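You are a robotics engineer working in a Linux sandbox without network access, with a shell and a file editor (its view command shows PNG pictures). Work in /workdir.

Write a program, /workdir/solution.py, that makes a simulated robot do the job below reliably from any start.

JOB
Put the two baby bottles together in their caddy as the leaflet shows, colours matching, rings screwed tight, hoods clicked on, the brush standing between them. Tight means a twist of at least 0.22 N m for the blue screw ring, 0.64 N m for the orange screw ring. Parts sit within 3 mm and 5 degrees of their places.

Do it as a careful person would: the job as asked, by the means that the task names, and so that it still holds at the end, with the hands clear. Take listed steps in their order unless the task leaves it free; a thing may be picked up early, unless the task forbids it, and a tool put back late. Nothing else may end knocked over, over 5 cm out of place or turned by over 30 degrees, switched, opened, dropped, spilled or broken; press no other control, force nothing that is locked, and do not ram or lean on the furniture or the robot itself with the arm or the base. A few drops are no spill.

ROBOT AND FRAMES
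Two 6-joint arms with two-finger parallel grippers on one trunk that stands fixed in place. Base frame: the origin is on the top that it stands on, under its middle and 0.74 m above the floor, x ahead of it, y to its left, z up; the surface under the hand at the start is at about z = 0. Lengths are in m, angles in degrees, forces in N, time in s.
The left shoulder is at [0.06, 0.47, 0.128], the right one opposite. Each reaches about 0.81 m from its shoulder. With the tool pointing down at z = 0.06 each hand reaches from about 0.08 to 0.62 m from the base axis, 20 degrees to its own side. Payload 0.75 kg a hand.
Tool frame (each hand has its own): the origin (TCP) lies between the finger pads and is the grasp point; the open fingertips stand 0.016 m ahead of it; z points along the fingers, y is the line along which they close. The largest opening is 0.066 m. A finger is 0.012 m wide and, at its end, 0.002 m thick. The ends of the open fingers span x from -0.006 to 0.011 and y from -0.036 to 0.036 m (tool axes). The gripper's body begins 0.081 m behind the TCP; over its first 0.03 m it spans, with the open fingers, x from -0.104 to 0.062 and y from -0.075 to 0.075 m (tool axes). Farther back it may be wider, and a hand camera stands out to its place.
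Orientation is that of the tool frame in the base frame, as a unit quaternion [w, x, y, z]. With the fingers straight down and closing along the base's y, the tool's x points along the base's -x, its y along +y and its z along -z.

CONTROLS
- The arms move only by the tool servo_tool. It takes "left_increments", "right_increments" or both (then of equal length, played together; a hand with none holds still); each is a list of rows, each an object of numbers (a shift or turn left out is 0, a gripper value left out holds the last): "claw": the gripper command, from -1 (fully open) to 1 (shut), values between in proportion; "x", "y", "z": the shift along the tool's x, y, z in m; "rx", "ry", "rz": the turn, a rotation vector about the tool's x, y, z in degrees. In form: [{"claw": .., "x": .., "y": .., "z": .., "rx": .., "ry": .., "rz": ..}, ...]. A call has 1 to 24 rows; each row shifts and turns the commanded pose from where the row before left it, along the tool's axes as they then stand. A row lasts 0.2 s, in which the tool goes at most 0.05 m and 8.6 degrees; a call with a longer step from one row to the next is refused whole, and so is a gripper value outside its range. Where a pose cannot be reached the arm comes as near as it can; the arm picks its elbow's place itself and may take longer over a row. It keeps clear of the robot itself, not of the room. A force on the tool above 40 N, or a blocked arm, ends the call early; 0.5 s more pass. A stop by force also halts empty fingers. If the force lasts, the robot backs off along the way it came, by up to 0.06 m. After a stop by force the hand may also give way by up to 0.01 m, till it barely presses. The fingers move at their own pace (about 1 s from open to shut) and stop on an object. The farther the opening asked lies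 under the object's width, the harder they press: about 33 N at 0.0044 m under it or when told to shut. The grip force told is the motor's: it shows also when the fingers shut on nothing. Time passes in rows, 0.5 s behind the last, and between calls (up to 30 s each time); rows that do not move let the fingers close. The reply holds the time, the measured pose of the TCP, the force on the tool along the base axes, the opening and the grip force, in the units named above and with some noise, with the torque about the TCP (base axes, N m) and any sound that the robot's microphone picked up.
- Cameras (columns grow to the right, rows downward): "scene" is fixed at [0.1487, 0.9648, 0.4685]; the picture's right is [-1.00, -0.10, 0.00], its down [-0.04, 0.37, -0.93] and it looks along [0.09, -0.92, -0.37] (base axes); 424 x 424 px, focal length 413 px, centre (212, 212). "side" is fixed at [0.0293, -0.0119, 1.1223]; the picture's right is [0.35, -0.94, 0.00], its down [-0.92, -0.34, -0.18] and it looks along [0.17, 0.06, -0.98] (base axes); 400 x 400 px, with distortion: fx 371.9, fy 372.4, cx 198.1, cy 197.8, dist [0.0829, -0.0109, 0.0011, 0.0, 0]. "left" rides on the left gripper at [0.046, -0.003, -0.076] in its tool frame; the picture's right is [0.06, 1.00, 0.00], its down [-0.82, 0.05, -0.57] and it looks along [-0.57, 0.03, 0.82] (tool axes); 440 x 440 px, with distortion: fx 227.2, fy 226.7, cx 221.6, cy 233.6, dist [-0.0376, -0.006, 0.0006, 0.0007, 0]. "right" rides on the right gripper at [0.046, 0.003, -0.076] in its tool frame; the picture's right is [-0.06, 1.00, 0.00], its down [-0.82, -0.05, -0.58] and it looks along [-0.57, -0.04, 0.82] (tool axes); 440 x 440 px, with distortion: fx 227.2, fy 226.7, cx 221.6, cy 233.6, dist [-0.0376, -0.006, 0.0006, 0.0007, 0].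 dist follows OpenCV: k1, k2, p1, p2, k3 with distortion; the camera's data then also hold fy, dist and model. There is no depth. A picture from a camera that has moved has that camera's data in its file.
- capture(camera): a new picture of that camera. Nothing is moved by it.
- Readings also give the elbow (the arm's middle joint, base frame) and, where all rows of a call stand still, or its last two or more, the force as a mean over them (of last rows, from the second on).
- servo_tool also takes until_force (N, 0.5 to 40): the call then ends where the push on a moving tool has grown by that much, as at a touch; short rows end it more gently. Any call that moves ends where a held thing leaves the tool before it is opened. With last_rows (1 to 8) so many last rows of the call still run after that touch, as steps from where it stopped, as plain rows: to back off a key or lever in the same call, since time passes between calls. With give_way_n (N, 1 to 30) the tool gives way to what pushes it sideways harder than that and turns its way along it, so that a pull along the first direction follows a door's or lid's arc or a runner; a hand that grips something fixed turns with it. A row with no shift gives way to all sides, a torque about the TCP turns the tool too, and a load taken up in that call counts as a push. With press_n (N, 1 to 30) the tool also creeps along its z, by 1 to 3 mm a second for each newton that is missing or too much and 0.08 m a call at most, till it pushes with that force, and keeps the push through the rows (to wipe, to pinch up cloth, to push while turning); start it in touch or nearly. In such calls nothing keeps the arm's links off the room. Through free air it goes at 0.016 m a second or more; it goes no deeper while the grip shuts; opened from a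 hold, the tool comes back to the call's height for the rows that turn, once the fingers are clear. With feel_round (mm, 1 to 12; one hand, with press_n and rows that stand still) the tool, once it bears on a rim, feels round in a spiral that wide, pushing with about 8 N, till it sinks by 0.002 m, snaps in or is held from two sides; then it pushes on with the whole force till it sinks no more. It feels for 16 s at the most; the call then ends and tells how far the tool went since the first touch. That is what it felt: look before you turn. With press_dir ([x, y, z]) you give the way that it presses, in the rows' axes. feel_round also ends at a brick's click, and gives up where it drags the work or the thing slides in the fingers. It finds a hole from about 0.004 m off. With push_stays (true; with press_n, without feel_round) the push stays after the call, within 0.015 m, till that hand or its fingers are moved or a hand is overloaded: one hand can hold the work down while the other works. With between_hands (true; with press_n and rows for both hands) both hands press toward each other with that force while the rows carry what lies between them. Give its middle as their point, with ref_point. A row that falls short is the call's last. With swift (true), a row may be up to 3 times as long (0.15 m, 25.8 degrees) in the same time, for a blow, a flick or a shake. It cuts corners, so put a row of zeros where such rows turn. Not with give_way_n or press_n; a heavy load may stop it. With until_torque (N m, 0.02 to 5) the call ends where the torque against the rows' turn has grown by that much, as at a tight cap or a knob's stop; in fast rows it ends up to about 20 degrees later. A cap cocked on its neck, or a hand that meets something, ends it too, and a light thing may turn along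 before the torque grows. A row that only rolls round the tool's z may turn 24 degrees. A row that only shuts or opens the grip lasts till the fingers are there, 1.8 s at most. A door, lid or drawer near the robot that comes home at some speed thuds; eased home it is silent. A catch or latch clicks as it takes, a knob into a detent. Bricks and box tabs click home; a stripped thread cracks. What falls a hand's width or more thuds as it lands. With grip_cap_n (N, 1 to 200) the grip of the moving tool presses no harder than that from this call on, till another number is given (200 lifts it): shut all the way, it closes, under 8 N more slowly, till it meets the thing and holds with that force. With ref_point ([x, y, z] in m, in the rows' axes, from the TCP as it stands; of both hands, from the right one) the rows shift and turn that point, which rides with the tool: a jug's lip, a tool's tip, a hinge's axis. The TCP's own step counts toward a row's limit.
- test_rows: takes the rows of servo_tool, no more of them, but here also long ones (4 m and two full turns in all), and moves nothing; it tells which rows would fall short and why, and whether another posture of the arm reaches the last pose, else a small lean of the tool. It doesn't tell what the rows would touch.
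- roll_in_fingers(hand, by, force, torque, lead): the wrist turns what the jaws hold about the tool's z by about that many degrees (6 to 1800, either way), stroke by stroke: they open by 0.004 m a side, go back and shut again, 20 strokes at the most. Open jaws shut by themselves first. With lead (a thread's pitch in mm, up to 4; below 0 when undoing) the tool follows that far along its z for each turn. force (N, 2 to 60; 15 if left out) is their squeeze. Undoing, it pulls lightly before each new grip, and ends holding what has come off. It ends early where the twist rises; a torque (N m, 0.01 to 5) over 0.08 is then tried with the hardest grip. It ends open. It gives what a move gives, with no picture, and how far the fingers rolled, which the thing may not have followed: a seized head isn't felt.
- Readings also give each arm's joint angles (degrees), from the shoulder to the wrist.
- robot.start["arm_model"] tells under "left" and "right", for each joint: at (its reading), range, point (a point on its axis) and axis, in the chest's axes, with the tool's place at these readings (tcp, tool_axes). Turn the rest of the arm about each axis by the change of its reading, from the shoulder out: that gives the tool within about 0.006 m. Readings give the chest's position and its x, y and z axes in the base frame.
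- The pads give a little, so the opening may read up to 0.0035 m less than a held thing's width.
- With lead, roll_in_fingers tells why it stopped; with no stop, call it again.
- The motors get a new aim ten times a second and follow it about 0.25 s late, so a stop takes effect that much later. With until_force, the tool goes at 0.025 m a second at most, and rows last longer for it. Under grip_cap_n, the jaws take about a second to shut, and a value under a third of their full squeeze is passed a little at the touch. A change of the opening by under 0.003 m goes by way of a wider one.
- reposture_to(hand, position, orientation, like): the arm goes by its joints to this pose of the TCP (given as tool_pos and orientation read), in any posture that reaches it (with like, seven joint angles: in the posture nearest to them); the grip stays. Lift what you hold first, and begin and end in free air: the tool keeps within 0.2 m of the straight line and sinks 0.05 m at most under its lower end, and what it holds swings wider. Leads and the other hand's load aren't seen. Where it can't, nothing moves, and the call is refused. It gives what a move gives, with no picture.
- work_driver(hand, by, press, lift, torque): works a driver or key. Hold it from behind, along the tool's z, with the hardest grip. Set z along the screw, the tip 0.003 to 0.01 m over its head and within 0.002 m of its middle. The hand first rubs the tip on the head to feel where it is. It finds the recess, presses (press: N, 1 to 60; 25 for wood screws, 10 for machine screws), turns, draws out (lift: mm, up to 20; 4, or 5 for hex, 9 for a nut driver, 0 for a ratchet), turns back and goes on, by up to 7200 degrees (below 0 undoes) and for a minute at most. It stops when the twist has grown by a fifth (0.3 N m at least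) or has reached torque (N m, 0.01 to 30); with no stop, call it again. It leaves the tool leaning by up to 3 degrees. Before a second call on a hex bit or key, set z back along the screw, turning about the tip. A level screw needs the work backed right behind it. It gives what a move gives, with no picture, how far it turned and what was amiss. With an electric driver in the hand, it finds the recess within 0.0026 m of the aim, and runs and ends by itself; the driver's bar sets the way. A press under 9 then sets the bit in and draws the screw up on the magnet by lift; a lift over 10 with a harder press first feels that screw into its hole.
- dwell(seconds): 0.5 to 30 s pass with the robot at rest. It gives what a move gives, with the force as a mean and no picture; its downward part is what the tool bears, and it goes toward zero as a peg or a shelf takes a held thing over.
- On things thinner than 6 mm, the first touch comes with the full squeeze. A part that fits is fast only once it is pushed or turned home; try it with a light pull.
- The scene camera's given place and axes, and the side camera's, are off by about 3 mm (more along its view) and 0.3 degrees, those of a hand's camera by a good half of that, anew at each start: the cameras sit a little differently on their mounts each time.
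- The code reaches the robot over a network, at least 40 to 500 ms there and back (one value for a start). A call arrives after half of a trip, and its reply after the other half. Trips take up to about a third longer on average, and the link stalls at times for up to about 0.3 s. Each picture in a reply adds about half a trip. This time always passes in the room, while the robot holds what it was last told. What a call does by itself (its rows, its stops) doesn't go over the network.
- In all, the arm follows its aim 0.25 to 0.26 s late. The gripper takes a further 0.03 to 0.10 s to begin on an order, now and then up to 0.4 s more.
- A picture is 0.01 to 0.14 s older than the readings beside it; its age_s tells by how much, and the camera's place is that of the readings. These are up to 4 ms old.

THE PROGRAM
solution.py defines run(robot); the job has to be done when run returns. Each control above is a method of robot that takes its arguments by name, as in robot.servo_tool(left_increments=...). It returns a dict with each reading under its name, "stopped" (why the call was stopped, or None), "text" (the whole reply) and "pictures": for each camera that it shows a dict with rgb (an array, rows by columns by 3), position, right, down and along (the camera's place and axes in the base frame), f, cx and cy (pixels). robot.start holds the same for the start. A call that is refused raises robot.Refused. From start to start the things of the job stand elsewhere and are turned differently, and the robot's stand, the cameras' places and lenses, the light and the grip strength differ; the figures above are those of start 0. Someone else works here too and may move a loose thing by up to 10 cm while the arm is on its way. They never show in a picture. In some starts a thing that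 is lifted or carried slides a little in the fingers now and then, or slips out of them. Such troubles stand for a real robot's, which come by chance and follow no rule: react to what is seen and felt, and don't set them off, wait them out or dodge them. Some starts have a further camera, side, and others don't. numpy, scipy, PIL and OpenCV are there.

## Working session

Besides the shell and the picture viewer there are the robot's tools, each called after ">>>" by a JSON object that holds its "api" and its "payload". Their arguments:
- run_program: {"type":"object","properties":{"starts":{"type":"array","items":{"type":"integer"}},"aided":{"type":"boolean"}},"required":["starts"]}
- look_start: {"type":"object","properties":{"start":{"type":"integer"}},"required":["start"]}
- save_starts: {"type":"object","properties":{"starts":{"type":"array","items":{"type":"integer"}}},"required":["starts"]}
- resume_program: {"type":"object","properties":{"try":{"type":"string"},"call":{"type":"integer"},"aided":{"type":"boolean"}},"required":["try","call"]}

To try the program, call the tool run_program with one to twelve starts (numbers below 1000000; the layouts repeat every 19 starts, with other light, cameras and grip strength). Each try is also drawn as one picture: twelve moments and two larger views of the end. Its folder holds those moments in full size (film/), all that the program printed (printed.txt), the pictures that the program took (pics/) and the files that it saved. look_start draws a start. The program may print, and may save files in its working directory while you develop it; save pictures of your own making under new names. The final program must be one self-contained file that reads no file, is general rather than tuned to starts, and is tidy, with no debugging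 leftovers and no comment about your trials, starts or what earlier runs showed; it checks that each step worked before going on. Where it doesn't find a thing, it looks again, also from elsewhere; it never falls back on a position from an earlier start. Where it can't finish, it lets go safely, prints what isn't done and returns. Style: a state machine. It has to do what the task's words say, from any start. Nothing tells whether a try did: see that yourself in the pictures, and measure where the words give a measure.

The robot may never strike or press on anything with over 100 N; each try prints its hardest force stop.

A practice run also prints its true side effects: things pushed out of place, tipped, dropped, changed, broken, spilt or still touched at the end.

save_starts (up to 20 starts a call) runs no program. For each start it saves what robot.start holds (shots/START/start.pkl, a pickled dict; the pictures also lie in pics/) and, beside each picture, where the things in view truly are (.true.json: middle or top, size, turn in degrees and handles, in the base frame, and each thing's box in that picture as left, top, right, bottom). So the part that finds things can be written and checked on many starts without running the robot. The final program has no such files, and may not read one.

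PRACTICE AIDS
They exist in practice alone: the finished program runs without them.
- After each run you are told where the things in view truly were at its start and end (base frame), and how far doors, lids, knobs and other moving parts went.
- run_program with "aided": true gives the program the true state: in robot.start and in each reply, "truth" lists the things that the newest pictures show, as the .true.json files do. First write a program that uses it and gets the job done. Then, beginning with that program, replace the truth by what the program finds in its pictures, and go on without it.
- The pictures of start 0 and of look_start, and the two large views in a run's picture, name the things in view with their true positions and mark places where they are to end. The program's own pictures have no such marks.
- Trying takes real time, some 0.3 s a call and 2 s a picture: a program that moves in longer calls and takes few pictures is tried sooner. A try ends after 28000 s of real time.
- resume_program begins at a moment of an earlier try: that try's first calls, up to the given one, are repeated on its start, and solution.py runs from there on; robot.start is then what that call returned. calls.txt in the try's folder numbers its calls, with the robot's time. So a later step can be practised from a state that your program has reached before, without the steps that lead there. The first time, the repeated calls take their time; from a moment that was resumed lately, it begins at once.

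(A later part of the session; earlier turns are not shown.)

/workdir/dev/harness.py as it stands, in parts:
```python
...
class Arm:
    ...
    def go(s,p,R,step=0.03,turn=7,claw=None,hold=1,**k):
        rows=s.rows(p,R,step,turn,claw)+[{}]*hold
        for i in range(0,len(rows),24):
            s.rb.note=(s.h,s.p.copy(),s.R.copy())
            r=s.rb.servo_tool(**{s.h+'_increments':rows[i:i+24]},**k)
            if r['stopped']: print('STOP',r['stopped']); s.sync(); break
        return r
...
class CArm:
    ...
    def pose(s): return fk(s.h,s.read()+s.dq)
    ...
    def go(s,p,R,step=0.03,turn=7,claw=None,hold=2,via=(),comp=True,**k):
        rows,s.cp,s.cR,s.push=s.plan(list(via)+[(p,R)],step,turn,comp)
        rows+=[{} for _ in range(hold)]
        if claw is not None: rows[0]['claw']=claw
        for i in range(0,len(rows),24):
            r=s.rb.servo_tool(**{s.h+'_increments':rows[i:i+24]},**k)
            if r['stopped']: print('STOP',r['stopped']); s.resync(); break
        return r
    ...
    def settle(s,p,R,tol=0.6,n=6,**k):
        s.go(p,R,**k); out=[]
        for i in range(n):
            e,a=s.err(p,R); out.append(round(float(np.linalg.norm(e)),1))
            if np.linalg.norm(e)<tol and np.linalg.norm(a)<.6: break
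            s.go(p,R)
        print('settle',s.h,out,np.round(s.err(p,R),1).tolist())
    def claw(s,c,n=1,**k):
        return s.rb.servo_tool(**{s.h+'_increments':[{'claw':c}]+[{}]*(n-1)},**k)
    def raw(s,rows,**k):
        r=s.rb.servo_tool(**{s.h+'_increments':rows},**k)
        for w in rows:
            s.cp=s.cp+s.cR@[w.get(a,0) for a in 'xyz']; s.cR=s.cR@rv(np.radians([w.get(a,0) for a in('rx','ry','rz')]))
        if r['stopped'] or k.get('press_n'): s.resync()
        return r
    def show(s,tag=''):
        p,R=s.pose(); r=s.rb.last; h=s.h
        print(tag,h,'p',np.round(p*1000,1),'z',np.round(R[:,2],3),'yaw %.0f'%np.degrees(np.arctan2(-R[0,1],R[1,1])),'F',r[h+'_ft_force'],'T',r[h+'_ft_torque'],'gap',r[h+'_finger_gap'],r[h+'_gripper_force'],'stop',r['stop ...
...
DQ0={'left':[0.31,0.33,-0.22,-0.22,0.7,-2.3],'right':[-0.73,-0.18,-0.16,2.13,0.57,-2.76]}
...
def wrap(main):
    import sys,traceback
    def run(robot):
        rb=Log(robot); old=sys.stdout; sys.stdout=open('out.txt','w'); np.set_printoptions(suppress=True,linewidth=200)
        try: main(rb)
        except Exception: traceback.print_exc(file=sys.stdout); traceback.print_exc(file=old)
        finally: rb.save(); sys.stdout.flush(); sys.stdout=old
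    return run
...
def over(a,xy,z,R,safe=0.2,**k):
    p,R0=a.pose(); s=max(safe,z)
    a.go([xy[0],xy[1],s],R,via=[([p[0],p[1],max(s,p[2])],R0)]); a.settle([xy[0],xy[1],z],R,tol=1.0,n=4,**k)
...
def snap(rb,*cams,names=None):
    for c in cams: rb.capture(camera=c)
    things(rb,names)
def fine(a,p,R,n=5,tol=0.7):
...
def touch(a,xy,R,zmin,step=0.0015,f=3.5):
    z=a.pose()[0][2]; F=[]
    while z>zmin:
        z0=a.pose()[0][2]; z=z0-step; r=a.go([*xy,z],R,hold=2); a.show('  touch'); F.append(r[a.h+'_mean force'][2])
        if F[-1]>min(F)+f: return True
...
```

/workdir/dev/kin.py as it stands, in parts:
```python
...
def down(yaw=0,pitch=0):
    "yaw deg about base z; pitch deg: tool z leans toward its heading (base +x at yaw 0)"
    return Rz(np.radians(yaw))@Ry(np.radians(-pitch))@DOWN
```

View /workdir/v/a.png

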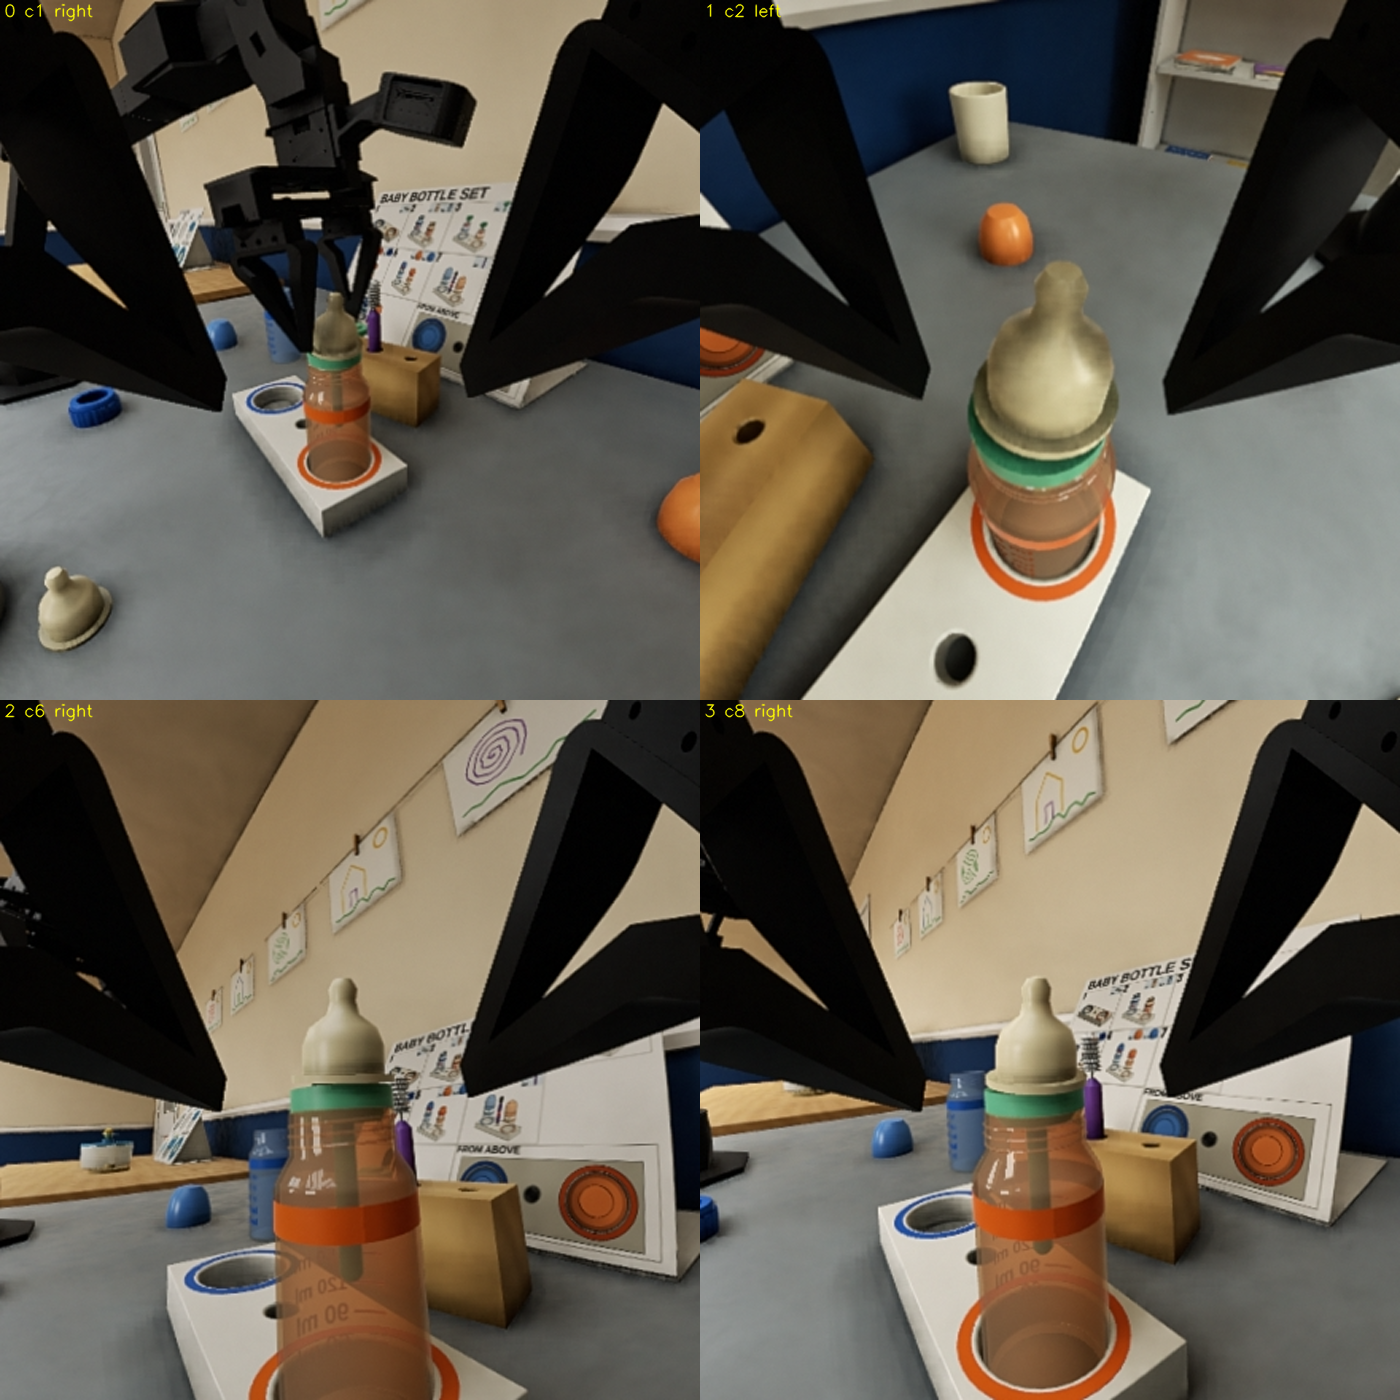

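```bash
cd /workdir; tail -1 runs/012_start0/calls.txt; cat > solution.py <<'EOF'
import sys; sys.path.insert(0,'/workdir/dev')
from harness import *
OW=(0.2973,-0.0538); BW=(0.3067,0.0818)
def main(rb):
    L,R=[CArm(rb,h,DQ0[h]) for h in ['left','right']]
    R.go([0.26,-0.11,0.22],down(20,10))
    D=down(10)
    over(R,OW,0.21,D,safe=0.21); fine(R,[*OW,0.146],D); R.claw(1,grip_cap_n=10); R.show('pinch'); snap(rb,'left',names=['e teat','tube','orange f'])
    R.claw(-1,grip_cap_n=200);  snap(rb,'left',names=['e teat','tube','orange f'])
    D=down(100); fine(R,[*OW,0.146],D); R.claw(1,grip_cap_n=10); R.show('pinch'); R.claw(-1,grip_cap_n=200);  snap(rb,'left',names=['e teat','tube','orange f'])
    xy=(0.179,-0.265); D=down(30)
    over(R,xy,0.06,D,safe=0.21); fine(R,[*xy,0.021],D); R.claw(1); R.show('grip'); snap(rb,'right',names=['orange sc'])
    over(R,OW,0.215,D,safe=0.215); snap(rb,'right','left',names=['orange sc'])
    fine(R,[*OW,0.175],D); touch(R,OW,D,0.125,step=0.003); snap(rb,'right','left',names=['e teat','tube','orange'])
    r=rb.roll_in_fingers(hand='right',by=360,force=15,torque=0.8,lead=3); print(r['text']); R.show(); snap(rb,'right','left',names=['e teat','tube','orange','caddy'])
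    r=rb.roll_in_fingers(hand='right',by=720,force=15,torque=0.8,lead=3); R.show(); snap(rb,'right','left',names=['e teat','tube','orange','caddy'])
run=wrap(main)
EOF
```

```text
111 122.2 s capture
```

>>> {"api": "resume_program", "payload": {"try": "012_start0", "call": 110, "aided": true}}

```text
start 0: the program ran to its end; ended at 303 s after 65 calls; force stops 0; side effects: none; picture: runs/013_start0/film.png
truly, at the start (base frame, m): bottle caddy middle [0.302, 0.014, 0.015], turned -94.0 degrees; blue feeding bottle middle [0.402, 0.244, 0.059], turned -108.0 degrees; green vent tube middle [0.456, 0.125, 0.038], turned 84.0 degrees; bottle teat middle [0.234, 0.235, 0.022], turned -96.0 degrees; orange feeding bottle middle [0.428, -0.167, 0.059], turned 155.0 degrees; green vent tube middle [0.476, -0.089, 0.038], turned -93.0 degrees; bottle teat middle [0.092, -0.043, 0.022], turned -161.0 degrees; teat brush middle [0.423, 0.041, 0.082], turned -76.0 degrees; blue screw ring middle [0.127, 0.245, 0.014], turned 82.0 degrees; blue bottle hood middle [0.341, 0.386, 0.025], turned -40.0 degrees; orange screw ring middle [0.179, -0.265, 0.014], turned -74.0 degrees; orange bottle hood middle [0.465, -0.278, 0.025], turned 5.0 degrees; drip stand middle [0.423, 0.041, 0.035], turned -76.0 degrees; leaflet middle [0.632, 0.112, 0.133], turned -92.0 degrees
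truly, at the end (base frame, m): bottle caddy middle [0.301, 0.014, 0.015], turned -94.0 degrees; blue feeding bottle middle [0.402, 0.244, 0.059], turned -108.0 degrees; green vent tube middle [0.456, 0.125, 0.038], turned 84.0 degrees; bottle teat middle [0.295, -0.054, 0.157], turned -61.0 degrees; orange feeding bottle middle [0.296, -0.055, 0.067], turned -164.0 degrees; green vent tube middle [0.295, -0.054, 0.102], turned -54.0 degrees; bottle teat middle [0.092, -0.043, 0.022], turned -161.0 degrees; teat brush middle [0.423, 0.041, 0.082], turned -76.0 degrees; blue screw ring middle [0.127, 0.245, 0.014], turned 82.0 degrees; blue bottle hood middle [0.341, 0.386, 0.025], turned -40.0 degrees; orange screw ring middle [0.296, -0.055, 0.134], turned -70.0 degrees; orange bottle hood middle [0.465, -0.278, 0.025], turned 5.0 degrees; drip stand middle [0.423, 0.041, 0.035], turned -76.0 degrees; leaflet middle [0.632, 0.112, 0.133], turned -92.0 degrees
```

```bash
cd /workdir; cut -c1-300 runs/013_start0/out.txt | grep -v "0.456, 0.125\|0.092, -0.043\|hood"
```

```text
settle right [3.9, 1.7, 1.5, 0.9] [[0.2, -0.5, 0.8], [-0.1, 0.1, 0.2]]
fine right [[0.5, 0.0, 5.8], [-0.5, 0.1, -2.3], [-0.4, -1.7, -1.8], [-0.9, 1.5, 2.4], [0.2, -0.8, -2.7]]
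pinch right p [297.3 -51.9 149.7] z [ 0.002  0.009 -1.   ] yaw 10 F [-2.0, -1.4, 0.3] T [0.03, 0.0, 0.06] gap 0.0413 9.8 stop None []
   T bottle teat [0.297, -0.054, 0.157] yaw -100.0 tilt 0 [0.135, 0.179]
   T orange feeding bottle [0.297, -0.054, 0.067] yaw 156.0 tilt 0 [0.008, 0.126]
   T green vent tube [0.298, -0.053, 0.102] yaw -94.0 tilt 0 [0.064, 0.139]
   T bottle teat [0.297, -0.054, 0.157] yaw -100.0 tilt 0 [0.135, 0.179]
   T orange feeding bottle [0.297, -0.054, 0.067] yaw 156.0 tilt 0 [0.008, 0.126]
   T green vent tube [0.298, -0.053, 0.102] yaw -94.0 tilt 0 [0.064, 0.139]
fine right [[0.2, -0.6, 3.3], [0.3, -0.2, 1.0]]
pinch right p [298.  -55.  144.7] z [ 0.004 -0.006 -1.   ] yaw 100 F [-1.3, -0.2, 0.6] T [0.06, -0.03, 0.0] gap 0.0412 9.6 stop None []
   T bottle teat [0.298, -0.054, 0.157] yaw -100.0 tilt 0 [0.135, 0.179]
   T orange feeding bottle [0.297, -0.054, 0.067] yaw 156.0 tilt 0 [0.008, 0.126]
   T green vent tube [0.298, -0.054, 0.102] yaw -94.0 tilt 0 [0.064, 0.139]
settle right [1.0, 0.6] [[-0.0, 0.4, 0.4], [-0.1, 0.0, 0.1]]
fine right [[-0.2, 1.3, 2.2], [0.5, 1.0, -0.8], [0.2, -2.0, -2.1], [-0.0, 1.0, 2.2], [-0.1, 1.0, 0.4]]
grip right p [ 179.6 -266.4   20.2] z [-0.002 -0.008 -1.   ] yaw 30 F [-0.7, 0.3, 2.5] T [0.11, 0.0, 0.05] gap 0.0536 33.1 stop None []
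   T orange screw ring [0.181, -0.268, 0.014] yaw -73.0 tilt 0 [0.0, 0.028]
settle right [0.6] [[-0.5, -0.4, -0.2], [-0.3, 0.4, 0.1]]
   T orange screw ring [0.298, -0.056, 0.209] yaw -74.0 tilt 0 [0.195, 0.223]
fine right [[-0.1, 0.1, 3.1], [0.7, -2.2, -0.0], [-0.8, 0.1, -0.3], [-0.1, 0.1, 0.0]]
  touch right p [297.4 -53.9 173.2] z [ 0.001  0.003 -1.   ] yaw 30 F [-0.2, -0.4, 0.3] T [0.04, 0.0, 0.0] gap 0.0536 33.3 stop None []
  touch right p [298.  -53.4 171.5] z [ 0.005  0.004 -1.   ] yaw 30 F [0.5, 0.1, 1.2] T [0.01, 0.06, 0.06] gap 0.0536 32.6 stop None []
  touch right p [297.  -54.3 167.6] z [ 0.    -0.002 -1.   ] yaw 30 F [0.6, 0.4, 0.1] T [-0.07, 0.0, -0.05] gap 0.0536 32.8 stop None []
  touch right p [296.6 -53.8 165.2] z [-0.  0. -1.] yaw 30 F [1.8, 0.7, 1.3] T [-0.05, -0.03, -0.06] gap 0.0536 33.1 stop None []
  touch right p [296.9 -52.9 160.1] z [-0.004  0.001 -1.   ] yaw 30 F [0.5, 1.5, 0.1] T [-0.05, -0.03, -0.03] gap 0.0536 32.9 stop None []
  touch right p [297.7 -53.4 156.3] z [ 0.001 -0.002 -1.   ] yaw 30 F [2.0, 4.0, 1.2] T [0.02, 0.07, 0.01] gap 0.0536 33.0 stop None []
  touch right p [298.  -53.6 154.5] z [ 0.  0. -1.] yaw 30 F [2.5, 3.2, -0.7] T [-0.01, 0.03, 0.0] gap 0.0536 32.4 stop None []
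  touch right p [297.3 -54.1 150.8] z [ 0.001 -0.004 -1.   ] yaw 30 F [2.4, 4.2, 1.3] T [-0.03, 0.03, 0.04] gap 0.0536 32.6 stop None []
  touch right p [296.8 -53.6 147. ] z [-0.     0.002 -1.   ] yaw 30 F [2.5, 3.8, 0.5] T [-0.04, -0.02, -0.01] gap 0.0536 32.4 stop None []
  touch right p [296.9 -53.9 147. ] z [-0.     0.002 -1.   ] yaw 30 F [-0.2, -1.3, -0.4] T [0.02, -0.01, -0.01] gap 0.0536 32.6 stop None []
  touch right p [297.5 -53.2 145.2] z [-0.     0.002 -1.   ] yaw 30 F [0.7, 0.8, 0.8] T [-0.03, 0.01, 0.02] gap 0.0536 32.8 stop None []
  touch right p [297.3 -53.1 142.8] z [-0.     0.002 -1.   ] yaw 30 F [0.0, 0.6, 2.0] T [-0.06, 0.02, -0.01] gap 0.0536 32.2 stop None []
  touch right p [296.7 -53.7 140.6] z [-0.     0.002 -1.   ] yaw 30 F [1.0, 1.5, 7.9] T [-0.05, 0.14, 0.04] gap 0.0536 33.4 stop None []
   T bottle teat [0.298, -0.055, 0.157] yaw -99.0 tilt 0 [0.135, 0.179]
   T orange feeding bottle [0.298, -0.054, 0.067] yaw 155.0 tilt 0 [0.008, 0.126]
   T green vent tube [0.298, -0.055, 0.102] yaw -93.0 tilt 0 [0.064, 0.139]
   T orange screw ring [0.298, -0.055, 0.134] yaw -74.0 tilt 0 [0.12, 0.149]
time: 236.6
left_tool_pos: [0.1962, 0.1597, 0.2306]
left_orientation: [0.306, 0.519, 0.776, -0.185]
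left_ft_force: [-0.4, 0.4, 1.3]
left_mean force: [0.33, 0.15, 0.22]
left_ft_torque: [-0.02, 0.01, 0.02]
left_finger_gap: 0.0659
left_gripper_force: 0.1
left_joint angles: [67.3, -28.7, 0.0, 126.4, -2.5, 40.4, 1.0]
left_elbow: [0.026, 0.5528, 0.4187]
right_tool_pos: [0.3013, -0.0501, 0.1467]
right_orientation: [0.009, -0.256, 0.966, -0.017]
right_ft_force: [0.6, 1.6, 0.4]
right_mean force: [0.96, 2.14, 0.91]
right_ft_torque: [0.02, 0.0, 0.06]
right_finger_gap: 0.066
right_gripper_force: 0.0
right_joint angles: [60.9, 26.6, 0.0, 67.9, -2.0, 86.2, 31.3]
right_elbow: [0.1514, -0.3061, 0.3696]
chest position: [0.0, -0.0, 0.1279]
chest axes: [[1.0, 0.0, 0.0], [0.0, 1.0, 0.0], [0.0, 0.0, 1.0]]
fingers rolled: 360.0
strokes: 4
 right p [299.5 -50.8 148.9] z [-0.008 -0.014 -1.   ] yaw 32 F [0.6, 1.6, 0.4] T [0.02, 0.0, 0.06] gap 0.066 0.0 stop None ['fingers rolled: 360.0', 'strokes: 4']
   T bottle caddy [0.302, 0.014, 0.015] yaw -94.0 tilt 0 [0.0, 0.03]
   T bottle teat [0.297, -0.052, 0.157] yaw -61.0 tilt 0 [0.135, 0.179]
   T orange feeding bottle [0.296, -0.052, 0.067] yaw -167.0 tilt 0 [0.008, 0.126]
   T green vent tube [0.297, -0.052, 0.102] yaw -56.0 tilt 0 [0.064, 0.139]
   T orange screw ring [0.296, -0.052, 0.134] yaw -71.0 tilt 0 [0.12, 0.148]
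 right p [302.  -53.3 151.9] z [-0.011 -0.01  -1.   ] yaw 33 F [0.8, 1.6, 0.0] T [0.03, 0.04, 0.04] gap 0.066 0.1 stop None ['fingers rolled: 720.0', 'strokes: 6']
   T bottle caddy [0.301, 0.014, 0.015] yaw -94.0 tilt 0 [0.0, 0.03]
   T bottle teat [0.295, -0.054, 0.157] yaw -61.0 tilt 0 [0.135, 0.179]
   T orange feeding bottle [0.296, -0.055, 0.067] yaw -164.0 tilt 0 [0.008, 0.126]
   T green vent tube [0.295, -0.054, 0.102] yaw -54.0 tilt 0 [0.064, 0.139]
   T orange screw ring [0.296, -0.055, 0.134] yaw -70.0 tilt 0 [0.12, 0.148]
```

```bash
cd /workdir; tail -9 runs/013_start0/calls.txt; cat > solution.py <<'EOF'
import sys; sys.path.insert(0,'/workdir/dev')
from harness import *
OW=(0.2973,-0.0538); BW=(0.3067,0.0818)
N=['orange f','orange s','caddy']
def main(rb):
    L,R=[CArm(rb,h,DQ0[h]) for h in ['left','right']]
    for k in range(3):
        R.claw(-1); R.go([*OW,0.14],down(170),turn=8); R.go([*OW,0.138],down(170)); R.show('at'); R.claw(1); R.show('grip')
        for i in range(3):
            r=R.raw([{'rz':15.}]*6,press_n=8,until_torque=0.5); R.show('turn'); snap(rb,'left',names=N)
run=wrap(main)
EOF
```

```text
167 199.6 s servo_tool
168 199.8 s capture
169 200.0 s capture
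170 236.6 s roll_in_fingers
171 236.7 s capture
172 237.0 s capture
173 302.3 s roll_in_fingers
174 302.4 s capture
175 302.7 s capture
```

>>> {"api": "resume_program", "payload": {"try": "013_start0", "call": 167, "aided": true}}

```text
start 0: the program ran to its end; ended at 214 s after 11 calls; force stops 0; side effects: none; picture: runs/014_start0/film.png
truly, at the start (base frame, m): bottle caddy middle [0.302, 0.014, 0.015], turned -94.0 degrees; blue feeding bottle middle [0.402, 0.244, 0.059], turned -108.0 degrees; green vent tube middle [0.456, 0.125, 0.038], turned 84.0 degrees; bottle teat middle [0.234, 0.235, 0.022], turned -96.0 degrees; orange feeding bottle middle [0.428, -0.167, 0.059], turned 155.0 degrees; green vent tube middle [0.476, -0.089, 0.038], turned -93.0 degrees; bottle teat middle [0.092, -0.043, 0.022], turned -161.0 degrees; teat brush middle [0.423, 0.041, 0.082], turned -76.0 degrees; blue screw ring middle [0.127, 0.245, 0.014], turned 82.0 degrees; blue bottle hood middle [0.341, 0.386, 0.025], turned -40.0 degrees; orange screw ring middle [0.179, -0.265, 0.014], turned -74.0 degrees; orange bottle hood middle [0.465, -0.278, 0.025], turned 5.0 degrees; drip stand middle [0.423, 0.041, 0.035], turned -76.0 degrees; leaflet middle [0.632, 0.112, 0.133], turned -92.0 degrees
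truly, at the end (base frame, m): bottle caddy middle [0.302, 0.014, 0.015], turned -94.0 degrees; blue feeding bottle middle [0.402, 0.244, 0.059], turned -108.0 degrees; green vent tube middle [0.456, 0.125, 0.038], turned 84.0 degrees; bottle teat middle [0.297, -0.054, 0.157], turned -177.0 degrees; orange feeding bottle middle [0.298, -0.053, 0.067], turned 79.0 degrees; green vent tube middle [0.298, -0.053, 0.102], turned -170.0 degrees; bottle teat middle [0.092, -0.043, 0.022], turned -161.0 degrees; teat brush middle [0.423, 0.041, 0.082], turned -76.0 degrees; blue screw ring middle [0.127, 0.245, 0.014], turned 82.0 degrees; blue bottle hood middle [0.341, 0.386, 0.025], turned -40.0 degrees; orange screw ring middle [0.298, -0.053, 0.132], turned 17.0 degrees; orange bottle hood middle [0.465, -0.278, 0.025], turned 5.0 degrees; drip stand middle [0.423, 0.041, 0.035], turned -76.0 degrees; leaflet middle [0.632, 0.112, 0.133], turned -92.0 degrees
Traceback (most recent call last):
  File "/workdir/dev/harness.py", line 112, in run
    try: main(rb)
         ~~~~^^^^
  File "solution.py", line 8, in main
    R.claw(-1); R.go([*OW,0.14],down(170),turn=8); R.go([*OW,0.138],down(170)); R.show('at'); R.claw(1); R.show('grip')
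                ~~~~^^^^^^^^^^^^^^^^^^^^^^^^^^^^^
  File "/workdir/dev/harness.py", line 71, in go
    rows,s.cp,s.cR,s.push=s.plan(list(via)+[(p,R)],step,turn,comp)
                          ~~~~~~^^^^^^^^^^^^^^^^^^^^^^^^^^^^^^^^^^
  File "/workdir/dev/harness.py", line 63, in plan
    assert ok(qn),('unreachable',p,qn)
           ~~^^^^
AssertionError: ('unreachable', array([ 0.2973, -0.0538,  0.14  ]), array([ 1.05806907,  0.42956276,  1.28186873, -0.00953028,  1.4037359 , -3.09679727]))
```

```bash
cd /workdir; cut -c1-300 runs/014_start0/out.txt
```

```text
at right p [297.5 -54.2 136.8] z [ 0.002 -0.002 -1.   ] yaw 170 F [1.3, 1.2, -0.5] T [-0.06, 0.01, -0.03] gap 0.0662 0.0 stop None []
grip right p [297.5 -53.8 137.2] z [ 0.004 -0.002 -1.   ] yaw 170 F [0.3, 1.6, -0.5] T [-0.02, 0.02, 0.0] gap 0.0547 32.8 stop None []
turn right p [296.1 -51.5 136.3] z [ 0.011  0.02  -1.   ] yaw 81 F [-0.5, 0.0, 7.5] T [-0.27, 0.36, 0.06] gap 0.0547 32.8 stop None []
   T bottle caddy [0.302, 0.014, 0.015] yaw -94.0 tilt 0 [0.0, 0.03]
   T orange feeding bottle [0.297, -0.052, 0.067] yaw 109.0 tilt 1 [0.008, 0.127]
   T orange screw ring [0.297, -0.052, 0.134] yaw -162.0 tilt 1 [0.12, 0.149]
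turn right p [297.6 -53.1 135.7] z [ 0.021  0.019 -1.   ] yaw -9 F [-0.4, -0.4, 10.7] T [-0.69, 0.11, 0.07] gap 0.0547 32.7 stop None []
   T bottle caddy [0.302, 0.014, 0.015] yaw -94.0 tilt 0 [0.0, 0.03]
   T orange feeding bottle [0.298, -0.053, 0.067] yaw 104.0 tilt 1 [0.008, 0.127]
   T orange screw ring [0.299, -0.055, 0.133] yaw 108.0 tilt 1 [0.119, 0.148]
turn right p [297.3 -51.6 134.5] z [ 0.019  0.029 -0.999] yaw -99 F [-0.5, 0.8, 5.6] T [-0.26, 0.14, 0.07] gap 0.0547 32.4 stop None []
   T bottle caddy [0.302, 0.014, 0.015] yaw -94.0 tilt 0 [0.0, 0.03]
   T orange feeding bottle [0.298, -0.053, 0.067] yaw 79.0 tilt 0 [0.008, 0.126]
   T orange screw ring [0.298, -0.053, 0.132] yaw 17.0 tilt 0 [0.118, 0.146]
Traceback (most recent call last):
  File "/workdir/dev/harness.py", line 112, in run
    try: main(rb)
         ~~~~^^^^
  File "solution.py", line 8, in main
    R.claw(-1); R.go([*OW,0.14],down(170),turn=8); R.go([*OW,0.138],down(170)); R.show('at'); R.claw(1); R.show('grip')
                ~~~~^^^^^^^^^^^^^^^^^^^^^^^^^^^^^
  File "/workdir/dev/harness.py", line 71, in go
    rows,s.cp,s.cR,s.push=s.plan(list(via)+[(p,R)],step,turn,comp)
                          ~~~~~~^^^^^^^^^^^^^^^^^^^^^^^^^^^^^^^^^^
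  File "/workdir/dev/harness.py", line 63, in plan
    assert ok(qn),('unreachable',p,qn)
           ~~^^^^
AssertionError: ('unreachable', array([ 0.2973, -0.0538,  0.14  ]), array([ 1.05806907,  0.42956276,  1.28186873, -0.00953028,  1.4037359 , -3.09679727]))
```

```bash
cd /workdir; tail -2 runs/014_start0/calls.txt; cat > solution.py <<'EOF'
import sys; sys.path.insert(0,'/workdir/dev')
from harness import *
OW=(0.2973,-0.0538); BW=(0.3067,0.0818)
N=['orange f','orange s']
def main(rb):
    L,R=[CArm(rb,h,DQ0[h]) for h in ['left','right']]
    for k,F in enumerate([8,15,25]):
        z=R.pose()[0][2]
        R.claw(-1); R.go([*OW,z],down(170),turn=8,via=[([*OW,z],down(30))]); R.show('at'); R.claw(1); R.show('grip')
        for i in range(3):
            r=R.raw([{'rz':15.}]*6,press_n=F,until_torque=0.7); R.show('turn'); snap(rb,'left',names=N)
run=wrap(main)
EOF
```

```text
177 213.3 s capture
178 214.4 s servo_tool
```

>>> {"api": "resume_program", "payload": {"try": "014_start0", "call": 176, "aided": true}}

```text
start 0: the program ran to its end; ended at 266 s after 30 calls; force stops 0; side effects: orange bottle is still touched; orange ring is still touched; picture: runs/015_start0/film.png
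truly, at the start (base frame, m): bottle caddy middle [0.302, 0.014, 0.015], turned -94.0 degrees; blue feeding bottle middle [0.402, 0.244, 0.059], turned -108.0 degrees; green vent tube middle [0.456, 0.125, 0.038], turned 84.0 degrees; bottle teat middle [0.234, 0.235, 0.022], turned -96.0 degrees; orange feeding bottle middle [0.428, -0.167, 0.059], turned 155.0 degrees; green vent tube middle [0.476, -0.089, 0.038], turned -93.0 degrees; bottle teat middle [0.092, -0.043, 0.022], turned -161.0 degrees; teat brush middle [0.423, 0.041, 0.082], turned -76.0 degrees; blue screw ring middle [0.127, 0.245, 0.014], turned 82.0 degrees; blue bottle hood middle [0.341, 0.386, 0.025], turned -40.0 degrees; orange screw ring middle [0.179, -0.265, 0.014], turned -74.0 degrees; orange bottle hood middle [0.465, -0.278, 0.025], turned 5.0 degrees; drip stand middle [0.423, 0.041, 0.035], turned -76.0 degrees; leaflet middle [0.632, 0.112, 0.133], turned -92.0 degrees
truly, at the end (base frame, m): bottle caddy middle [0.302, 0.014, 0.015], turned -94.0 degrees; blue feeding bottle middle [0.402, 0.244, 0.059], turned -108.0 degrees; green vent tube middle [0.456, 0.125, 0.038], turned 84.0 degrees; bottle teat middle [0.3, -0.048, 0.158], turned -35.0 degrees; orange feeding bottle middle [0.298, -0.05, 0.068], turned -138.0 degrees; green vent tube middle [0.299, -0.05, 0.102], turned -27.0 degrees; bottle teat middle [0.092, -0.043, 0.022], turned -161.0 degrees; teat brush middle [0.423, 0.041, 0.082], turned -76.0 degrees; blue screw ring middle [0.127, 0.245, 0.014], turned 82.0 degrees; blue bottle hood middle [0.341, 0.386, 0.025], turned -40.0 degrees; orange screw ring middle [0.299, -0.048, 0.13], turned -73.0 degrees; orange bottle hood middle [0.465, -0.278,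 0.025], turned 5.0 degrees; drip stand middle [0.423, 0.041, 0.035], turned -76.0 degrees; leaflet middle [0.632, 0.112, 0.133], turned -92.0 degrees
```

```bash
cd /workdir; cut -c1-300 runs/015_start0/out.txt
```

```text
at right p [300.2 -53.5 129.9] z [ 0.    -0.004 -1.   ] yaw 169 F [1.2, 1.2, 0.9] T [-0.04, 0.05, -0.04] gap 0.0662 0.0 stop None []
grip right p [300.1 -53.5 129.8] z [-0.002 -0.003 -1.   ] yaw 169 F [0.6, 1.5, 1.1] T [-0.01, -0.05, -0.01] gap 0.0538 32.6 stop None []
turn right p [297.9 -53.1 129.2] z [-0.001 -0.    -1.   ] yaw 80 F [-1.9, -2.0, 7.8] T [-0.18, 0.15, 0.09] gap 0.0538 33.3 stop None []
   T orange feeding bottle [0.298, -0.052, 0.067] yaw 41.0 tilt 1 [0.008, 0.127]
   T orange screw ring [0.299, -0.051, 0.132] yaw -72.0 tilt 1 [0.117, 0.146]
turn right p [297.6 -51.9 128.7] z [-0.001  0.005 -1.   ] yaw -10 F [-0.9, 0.4, 6.1] T [-0.22, 0.08, 0.1] gap 0.0538 33.0 stop None []
   T orange feeding bottle [0.3, -0.053, 0.068] yaw 36.0 tilt 2 [0.007, 0.128]
   T orange screw ring [0.302, -0.054, 0.131] yaw -162.0 tilt 2 [0.116, 0.147]
turn right p [298.7 -49.6 127.3] z [ 0.004  0.019 -1.   ] yaw -99 F [0.2, 1.2, 11.3] T [-0.17, 0.06, 0.07] gap 0.0537 33.6 stop None []
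   T orange feeding bottle [0.299, -0.054, 0.067] yaw 34.0 tilt 1 [0.008, 0.126]
   T orange screw ring [0.299, -0.054, 0.13] yaw 109.0 tilt 1 [0.116, 0.144]
at right p [297.7 -56.7 120.2] z [-0.003 -0.013 -1.   ] yaw 169 F [1.5, 3.3, -0.5] T [0.02, 0.0, -0.01] gap 0.066 0.0 stop None []
grip right p [297.4 -57.  120.5] z [-0.005 -0.015 -1.   ] yaw 169 F [0.5, 2.1, -0.2] T [0.02, 0.0, -0.03] gap 0.0525 33.0 stop None []
turn right p [292.9 -52.9 120.4] z [ 0.004  0.019 -1.   ] yaw 81 F [-2.9, -1.4, 13.7] T [-0.11, 0.6, 0.13] gap 0.0525 33.2 stop None []
   T orange feeding bottle [0.296, -0.053, 0.068] yaw -51.0 tilt 3 [0.007, 0.129]
   T orange screw ring [0.293, -0.052, 0.131] yaw 20.0 tilt 3 [0.115, 0.146]
turn right p [296.8 -50.1 119.8] z [ 0.023  0.036 -0.999] yaw -9 F [-0.5, 1.2, 14.7] T [0.07, -0.11, 0.19] gap 0.0525 32.4 stop None []
   T orange feeding bottle [0.298, -0.052, 0.067] yaw -140.0 tilt 1 [0.008, 0.127]
   T orange screw ring [0.3, -0.052, 0.13] yaw -69.0 tilt 1 [0.115, 0.145]
turn right p [299.6 -50.5 119.8] z [ 0.033  0.04  -0.999] yaw -99 F [0.3, 0.5, 16.1] T [-0.05, -0.37, 0.18] gap 0.0526 32.7 stop None []
   T orange feeding bottle [0.299, -0.053, 0.067] yaw 132.0 tilt 1 [0.008, 0.127]
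   T orange screw ring [0.3, -0.054, 0.13] yaw -159.0 tilt 1 [0.115, 0.145]
at right p [297.3 -55.5 117.2] z [-0.01  -0.006 -1.   ] yaw 169 F [-1.1, -2.3, -0.2] T [0.02, -0.06, -0.02] gap 0.0662 0.0 stop None []
grip right p [297.8 -53.4 117.6] z [-0.007  0.003 -1.   ] yaw 170 F [0.1, 1.7, 2.9] T [-0.07, 0.09, -0.04] gap 0.0517 33.4 stop None []
turn right p [298.1 -50.5 116.8] z [ 0.011  0.039 -0.999] yaw 81 F [-3.2, -3.7, 23.6] T [-0.34, 0.21, 0.25] gap 0.0517 32.4 stop None []
   T orange feeding bottle [0.298, -0.052, 0.067] yaw 43.0 tilt 1 [0.008, 0.126]
   T orange screw ring [0.299, -0.051, 0.13] yaw 112.0 tilt 1 [0.115, 0.144]
turn right p [302.  -54.8 117.5] z [ 0.024  0.026 -0.999] yaw -9 F [-4.1, -9.2, 26.5] T [-1.11, 0.16, 0.47] gap 0.0517 33.1 stop None []
   T orange feeding bottle [0.301, -0.054, 0.068] yaw -47.0 tilt 3 [0.007, 0.129]
   T orange screw ring [0.303, -0.057, 0.131] yaw 22.0 tilt 3 [0.114, 0.147]
turn right p [297.9 -49.3 116.9] z [ 0.016  0.046 -0.999] yaw -99 F [-4.6, -4.2, 27.7] T [-0.29, 0.35, 0.33] gap 0.0517 32.8 stop None []
   T orange feeding bottle [0.298, -0.05, 0.068] yaw -137.0 tilt 2 [0.007, 0.128]
   T orange screw ring [0.299, -0.048, 0.13] yaw -73.0 tilt 2 [0.115, 0.146]
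```

```bash
cd /workdir; cat > solution.py <<'EOF'
import sys; sys.path.insert(0,'/workdir/dev')
from harness import *
OW=(0.2973,-0.0538); BW=(0.3067,0.0818)
N=['orange f','orange s','caddy']
def main(rb):
    L,R=[CArm(rb,h,DQ0[h]) for h in ['left','right']]
    R.raw([{'z':-0.004}]); R.show('unload'); R.claw(-1); R.show('open')
    H=down(-35,70); P=np.array([*OW,0.068])
    L.go([0.2,0.06,0.14],down(-45,65)); L.settle(P-H[:,2]*0.06,H,n=2); snap(rb,'left','side',names=N); L.settle(P,H,n=3); L.show('at'); L.claw(1); L.show('hold'); snap(rb,'left','right','side','scene',names=N)
    for k in range(2):
        z=0.134
        R.claw(-1); R.go([*OW,z],down(170),turn=8,via=[([*OW,z],down(30))]); R.go([*OW,z],down(170)); R.show('at'); R.claw(1); R.show('grip')
        for i in range(6):
            r=R.raw([{'rz':7.5,'z':0.00008}]*6,until_torque=0.25); R.show('turn'); L.show('    ')
            if r['stopped']: break
        snap(rb,'left',names=N)
        if r['stopped']: break
    for i in range(14):
        r=R.raw([{'rz':2.},{},{}]); R.show('tight'); L.show('    ')
        if i%3==2: snap(rb,'left',names=N)
run=wrap(main)
EOF
```

```text
(no output)
```

>>> {"api": "resume_program", "payload": {"try": "014_start0", "call": 176, "aided": true}}

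```text
start 0: the program ran to its end; ended at 266 s after 43 calls; force stops 0; side effects: orange bottle is still touched; orange ring is still touched; picture: runs/016_start0/film.png
truly, at the start (base frame, m): bottle caddy middle [0.302, 0.014, 0.015], turned -94.0 degrees; blue feeding bottle middle [0.402, 0.244, 0.059], turned -108.0 degrees; green vent tube middle [0.456, 0.125, 0.038], turned 84.0 degrees; bottle teat middle [0.234, 0.235, 0.022], turned -96.0 degrees; orange feeding bottle middle [0.428, -0.167, 0.059], turned 155.0 degrees; green vent tube middle [0.476, -0.089, 0.038], turned -93.0 degrees; bottle teat middle [0.092, -0.043, 0.022], turned -161.0 degrees; teat brush middle [0.423, 0.041, 0.082], turned -76.0 degrees; blue screw ring middle [0.127, 0.245, 0.014], turned 82.0 degrees; blue bottle hood middle [0.341, 0.386, 0.025], turned -40.0 degrees; orange screw ring middle [0.179, -0.265, 0.014], turned -74.0 degrees; orange bottle hood middle [0.465, -0.278, 0.025], turned 5.0 degrees; drip stand middle [0.423, 0.041, 0.035], turned -76.0 degrees; leaflet middle [0.632, 0.112, 0.133], turned -92.0 degrees
truly, at the end (base frame, m): bottle caddy middle [0.308, 0.016, 0.015], turned -93.0 degrees; blue feeding bottle middle [0.402, 0.244, 0.059], turned -108.0 degrees; green vent tube middle [0.456, 0.125, 0.038], turned 84.0 degrees; bottle teat middle [0.297, -0.074, 0.17], turned 171.0 degrees; orange feeding bottle middle [0.301, -0.059, 0.081], turned 65.0 degrees; green vent tube middle [0.3, -0.065, 0.115], turned 177.0 degrees; bottle teat middle [0.092, -0.043, 0.022], turned -161.0 degrees; teat brush middle [0.423, 0.041, 0.082], turned -76.0 degrees; blue screw ring middle [0.127, 0.245, 0.014], turned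 82.0 degrees; blue bottle hood middle [0.341, 0.386, 0.025], turned -40.0 degrees; orange screw ring middle [0.298, -0.07, 0.145], turned 3.0 degrees; orange bottle hood middle [0.465, -0.278, 0.025], turned 5.0 degrees; drip stand middle [0.423, 0.041, 0.035], turned -76.0 degrees; leaflet middle [0.632, 0.112, 0.133], turned -92.0 degrees
```

```bash
cd /workdir; cut -c1-260 runs/016_start0/out.txt | sed 's/stop None \[\]//'; python dev/mont.py 016_start0 "range(0,8)" 4 440
```

```text
unload right p [297.8 -51.3 133.3] z [ 0.02   0.027 -0.999] yaw -99 F [-0.2, 0.5, 4.1] T [0.01, -0.03, 0.05] gap 0.0547 32.9 
open right p [298.  -51.6 133.2] z [ 0.02   0.024 -1.   ] yaw -99 F [0.0, -0.2, 0.7] T [0.06, -0.01, 0.04] gap 0.0659 0.0 
settle left [4.4, 1.6] [[0.0, 0.4, -0.6], [0.1, -0.1, 0.1]]
   T bottle caddy [0.302, 0.014, 0.015] yaw -94.0 tilt 0 [0.0, 0.03]
   T orange feeding bottle [0.298, -0.053, 0.067] yaw 64.0 tilt 0 [0.008, 0.126]
   T orange screw ring [0.298, -0.053, 0.132] yaw 17.0 tilt 0 [0.118, 0.146]
settle left [6.6, 5.8, 5.6] [[-2.7, -0.8, -2.3], [0.2, 0.3, -0.2]]
at left p [294.6 -54.6  65.7] z [ 0.767 -0.54  -0.348] yaw -35 F [-4.7, -2.8, -4.6] T [-0.08, -0.71, 0.05] gap 0.0659 0.0 
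hold left p [297.9 -52.9  66. ] z [ 0.772 -0.534 -0.346] yaw -35 F [-3.6, -1.4, 1.2] T [-0.11, -0.77, 0.07] gap 0.0522 32.6 
   T bottle caddy [0.302, 0.014, 0.015] yaw -94.0 tilt 0 [0.0, 0.03]
   T orange feeding bottle [0.3, -0.055, 0.068] yaw 64.0 tilt 3 [0.008, 0.129]
   T orange screw ring [0.303, -0.057, 0.133] yaw 17.0 tilt 3 [0.118, 0.149]
at right p [295.6 -55.4 128.8] z [-0.007 -0.011 -1.   ] yaw 170 F [1.2, 4.3, -0.3] T [-0.02, 0.0, -0.06] gap 0.0659 0.0 
grip right p [295.4 -54.1 129.7] z [-0.004 -0.003 -1.   ] yaw 170 F [0.9, 4.5, 0.3] T [0.08, 0.03, -0.02] gap 0.0523 32.9 
turn right p [294.9 -52.6 130.6] z [-0.001  0.004 -1.   ] yaw 126 F [3.2, 9.4, 0.1] T [-0.27, 0.43, 0.2] gap 0.0523 33.1 
     left p [297.5 -54.9  71. ] z [ 0.766 -0.549 -0.336] yaw -36 F [-1.8, -5.4, -1.9] T [0.82, -0.57, -0.13] gap 0.0523 33.6 
turn right p [296.2 -53.4 134.6] z [ 0.     0.014 -1.   ] yaw 90 F [-0.8, -0.6, 1.7] T [-0.08, 0.04, -0.09] gap 0.0523 32.3 stop stopped in row 6 (right hand): the torque grew by the amount asked; the commanded pose is now the measured one ['stopped in row 6 (
     left p [295.5 -56.5  74.1] z [ 0.765 -0.554 -0.329] yaw -36 F [-0.1, -0.1, -0.8] T [-0.08, 0.12, 0.12] gap 0.0537 33.0 stop stopped in row 6 (right hand): the torque grew by the amount asked; the commanded pose is now the measured one ['stopped in row 6 (
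   T bottle caddy [0.304, 0.012, 0.015] yaw -95.0 tilt 0 [0.0, 0.03]
   T orange feeding bottle [0.298, -0.06, 0.077] yaw 64.0 tilt 6 [0.015, 0.139]
   T orange screw ring [0.296, -0.067, 0.142] yaw 19.0 tilt 6 [0.125, 0.16]
tight right p [296.1 -53.4 134.4] z [-0.     0.011 -1.   ] yaw 89 F [-2.0, -2.7, -0.5] T [0.08, -0.09, 0.1] gap 0.0523 32.3 
     left p [295.4 -56.4  73.8] z [ 0.765 -0.554 -0.328] yaw -36 F [-0.9, -0.5, -0.7] T [-0.15, 0.06, 0.0] gap 0.0532 33.6 
tight right p [296.2 -53.5 134.3] z [-0.001  0.012 -1.   ] yaw 88 F [-0.8, -4.1, -0.5] T [0.72, 0.06, 0.6] gap 0.0523 32.7 
     left p [295.3 -56.4  73.7] z [ 0.766 -0.553 -0.329] yaw -36 F [0.1, 2.3, -0.5] T [-0.84, -0.04, -0.55] gap 0.0532 32.8 
tight right p [296.1 -53.5 134.3] z [-0.003  0.013 -1.   ] yaw 87 F [-0.5, -7.1, -0.4] T [1.29, 0.26, 1.37] gap 0.0523 32.8 
     left p [295.1 -56.7  73.7] z [ 0.765 -0.555 -0.327] yaw -36 F [-0.7, 5.7, -0.1] T [-1.61, -0.27, -1.26] gap 0.0532 33.2 
   T bottle caddy [0.304, 0.012, 0.015] yaw -95.0 tilt 0 [0.0, 0.03]
   T orange feeding bottle [0.297, -0.06, 0.077] yaw 64.0 tilt 6 [0.015, 0.139]
   T orange screw ring [0.296, -0.067, 0.142] yaw 16.0 tilt 6 [0.124, 0.16]
tight right p [296.6 -53.2 134.4] z [-0.004  0.014 -1.   ] yaw 87 F [2.4, -8.3, 3.5] T [2.22, 0.84, 2.16] gap 0.0523 33.0 
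     left p [295.3 -56.5  73.6] z [ 0.765 -0.555 -0.328] yaw -36 F [-0.3, 9.7, -3.3] T [-2.93, -0.82, -2.06] gap 0.0532 32.8 
tight right p [297.1 -53.4 134.7] z [-0.004  0.017 -1.   ] yaw 85 F [0.8, -10.6, 3.6] T [2.74, 0.77, 2.55] gap 0.0523 33.2 
     left p [295.5 -56.2  73.4] z [ 0.765 -0.554 -0.329] yaw -35 F [0.1, 11.6, -4.0] T [-3.6, -0.63, -2.45] gap 0.0539 33.2 
tight right p [297.4 -53.7 135.1] z [-0.004  0.017 -1.   ] yaw 84 F [1.1, -12.7, 2.6] T [3.03, 0.61, 2.77] gap 0.0523 32.9 
     left p [295.6 -56.   73.4] z [ 0.765 -0.555 -0.327] yaw -35 F [-0.5, 11.7, -3.3] T [-3.99, -0.46, -2.67] gap 0.0541 32.6 
   T bottle caddy [0.304, 0.012, 0.015] yaw -95.0 tilt 0 [0.0, 0.03]
   T orange feeding bottle [0.298, -0.06, 0.078] yaw 64.0 tilt 6 [0.016, 0.14]
   T orange screw ring [0.297, -0.067, 0.143] yaw 13.0 tilt 6 [0.125, 0.16]
tight right p [297.6 -54.1 135.4] z [-0.002  0.017 -1.   ] yaw 82 F [0.3, -14.1, 2.9] T [3.25, 0.35, 2.97] gap 0.0524 32.8 
     left p [296.  -55.6  73.2] z [ 0.766 -0.552 -0.329] yaw -35 F [0.0, 12.9, -3.4] T [-4.33, -0.26, -2.81] gap 0.0544 32.5 
tight right p [298.7 -55.2 135.6] z [-0.001  0.015 -1.   ] yaw 80 F [0.2, -16.4, 2.7] T [3.5, 0.05, 3.19] gap 0.0524 32.6 
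     left p [296.9 -54.6  73. ] z [ 0.768 -0.549 -0.331] yaw -34 F [0.4, 14.2, -4.0] T [-4.63, 0.01, -3.06] gap 0.0557 32.9 
tight right p [298.9 -56.4 135.8] z [-0.     0.011 -1.   ] yaw 79 F [-1.4, -18.9, 1.4] T [3.58, -0.01, 3.4] gap 0.0524 32.4 
     left p [297.7 -54.   72.6] z [ 0.768 -0.547 -0.333] yaw -34 F [0.5, 15.4, -3.2] T [-4.82, 0.11, -3.18] gap 0.0561 33.1 
   T bottle caddy [0.306, 0.015, 0.015] yaw -94.0 tilt 0 [0.0, 0.03]
   T orange feeding bottle [0.3, -0.06, 0.079] yaw 64.0 tilt 10 [0.016, 0.143]
   T orange screw ring [0.297, -0.07, 0.144] yaw 8.0 tilt 10 [0.124, 0.164]
tight right p [300.4 -57.3 136.7] z [ 0.004  0.011 -1.   ] yaw 77 F [-0.2, -20.9, 3.6] T [3.72, -0.03, 3.55] gap 0.0524 32.3 
     left p [299.4 -53.3  72.7] z [ 0.771 -0.544 -0.332] yaw -34 F [-1.2, 18.3, -2.1] T [-5.1, 0.21, -3.44] gap 0.0572 32.9 
tight right p [300.5 -57.5 137.1] z [ 0.004  0.011 -1.   ] yaw 76 F [-0.8, 0.1, 0.2] T [0.27, 0.07, 0.16] gap 0.0524 32.6 stop stopped in row 3 (right hand): the arm was blocked (hand on the other arm); the commanded pose is now the measured one ['stops so far
     left p [299.7 -53.1  72.9] z [ 0.771 -0.544 -0.331] yaw -34 F [-0.4, 0.4, -1.2] T [-0.22, -0.08, -0.12] gap 0.0573 32.7 stop stopped in row 3 (right hand): the arm was blocked (hand on the other arm); the commanded pose is now the measured one ['stops so 
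tight right p [300.6 -57.3 137. ] z [ 0.006  0.012 -1.   ] yaw 76 F [1.6, -0.4, 3.6] T [0.51, 0.38, 0.58] gap 0.0524 33.2 stop None ['stops so far: 1']
     left p [299.8 -53.   72.8] z [ 0.772 -0.543 -0.331] yaw -34 F [-0.2, 1.9, -1.2] T [-0.75, -0.27, -0.57] gap 0.0572 32.5 stop None ['stops so far: 1']
   T bottle caddy [0.308, 0.016, 0.015] yaw -93.0 tilt 0 [0.0, 0.03]
   T orange feeding bottle [0.302, -0.059, 0.08] yaw 64.0 tilt 11 [0.017, 0.144]
   T orange screw ring [0.298, -0.071, 0.145] yaw 5.0 tilt 11 [0.124, 0.165]
tight right p [300.4 -57.  137.2] z [ 0.006  0.014 -1.   ] yaw 75 F [1.2, -4.9, 1.6] T [1.43, 0.48, 1.47] gap 0.0524 33.1 stop None ['stops so far: 1']
     left p [299.2 -53.4  72.9] z [ 0.77  -0.545 -0.332] yaw -34 F [-0.7, 6.5, -2.7] T [-1.86, -0.37, -1.39] gap 0.0572 33.0 stop None ['stops so far: 1']
tight right p [300.2 -56.7 137.6] z [ 0.006  0.014 -1.   ] yaw 75 F [2.2, -6.7, 2.2] T [2.04, 0.44, 2.16] gap 0.0524 32.3 stop None ['stops so far: 1']
     left p [298.9 -53.6  73.1] z [ 0.771 -0.546 -0.329] yaw -33 F [0.2, 10.1, -2.0] T [-2.72, -0.38, -2.06] gap 0.0572 33.0 stop None ['stops so far: 1']
```

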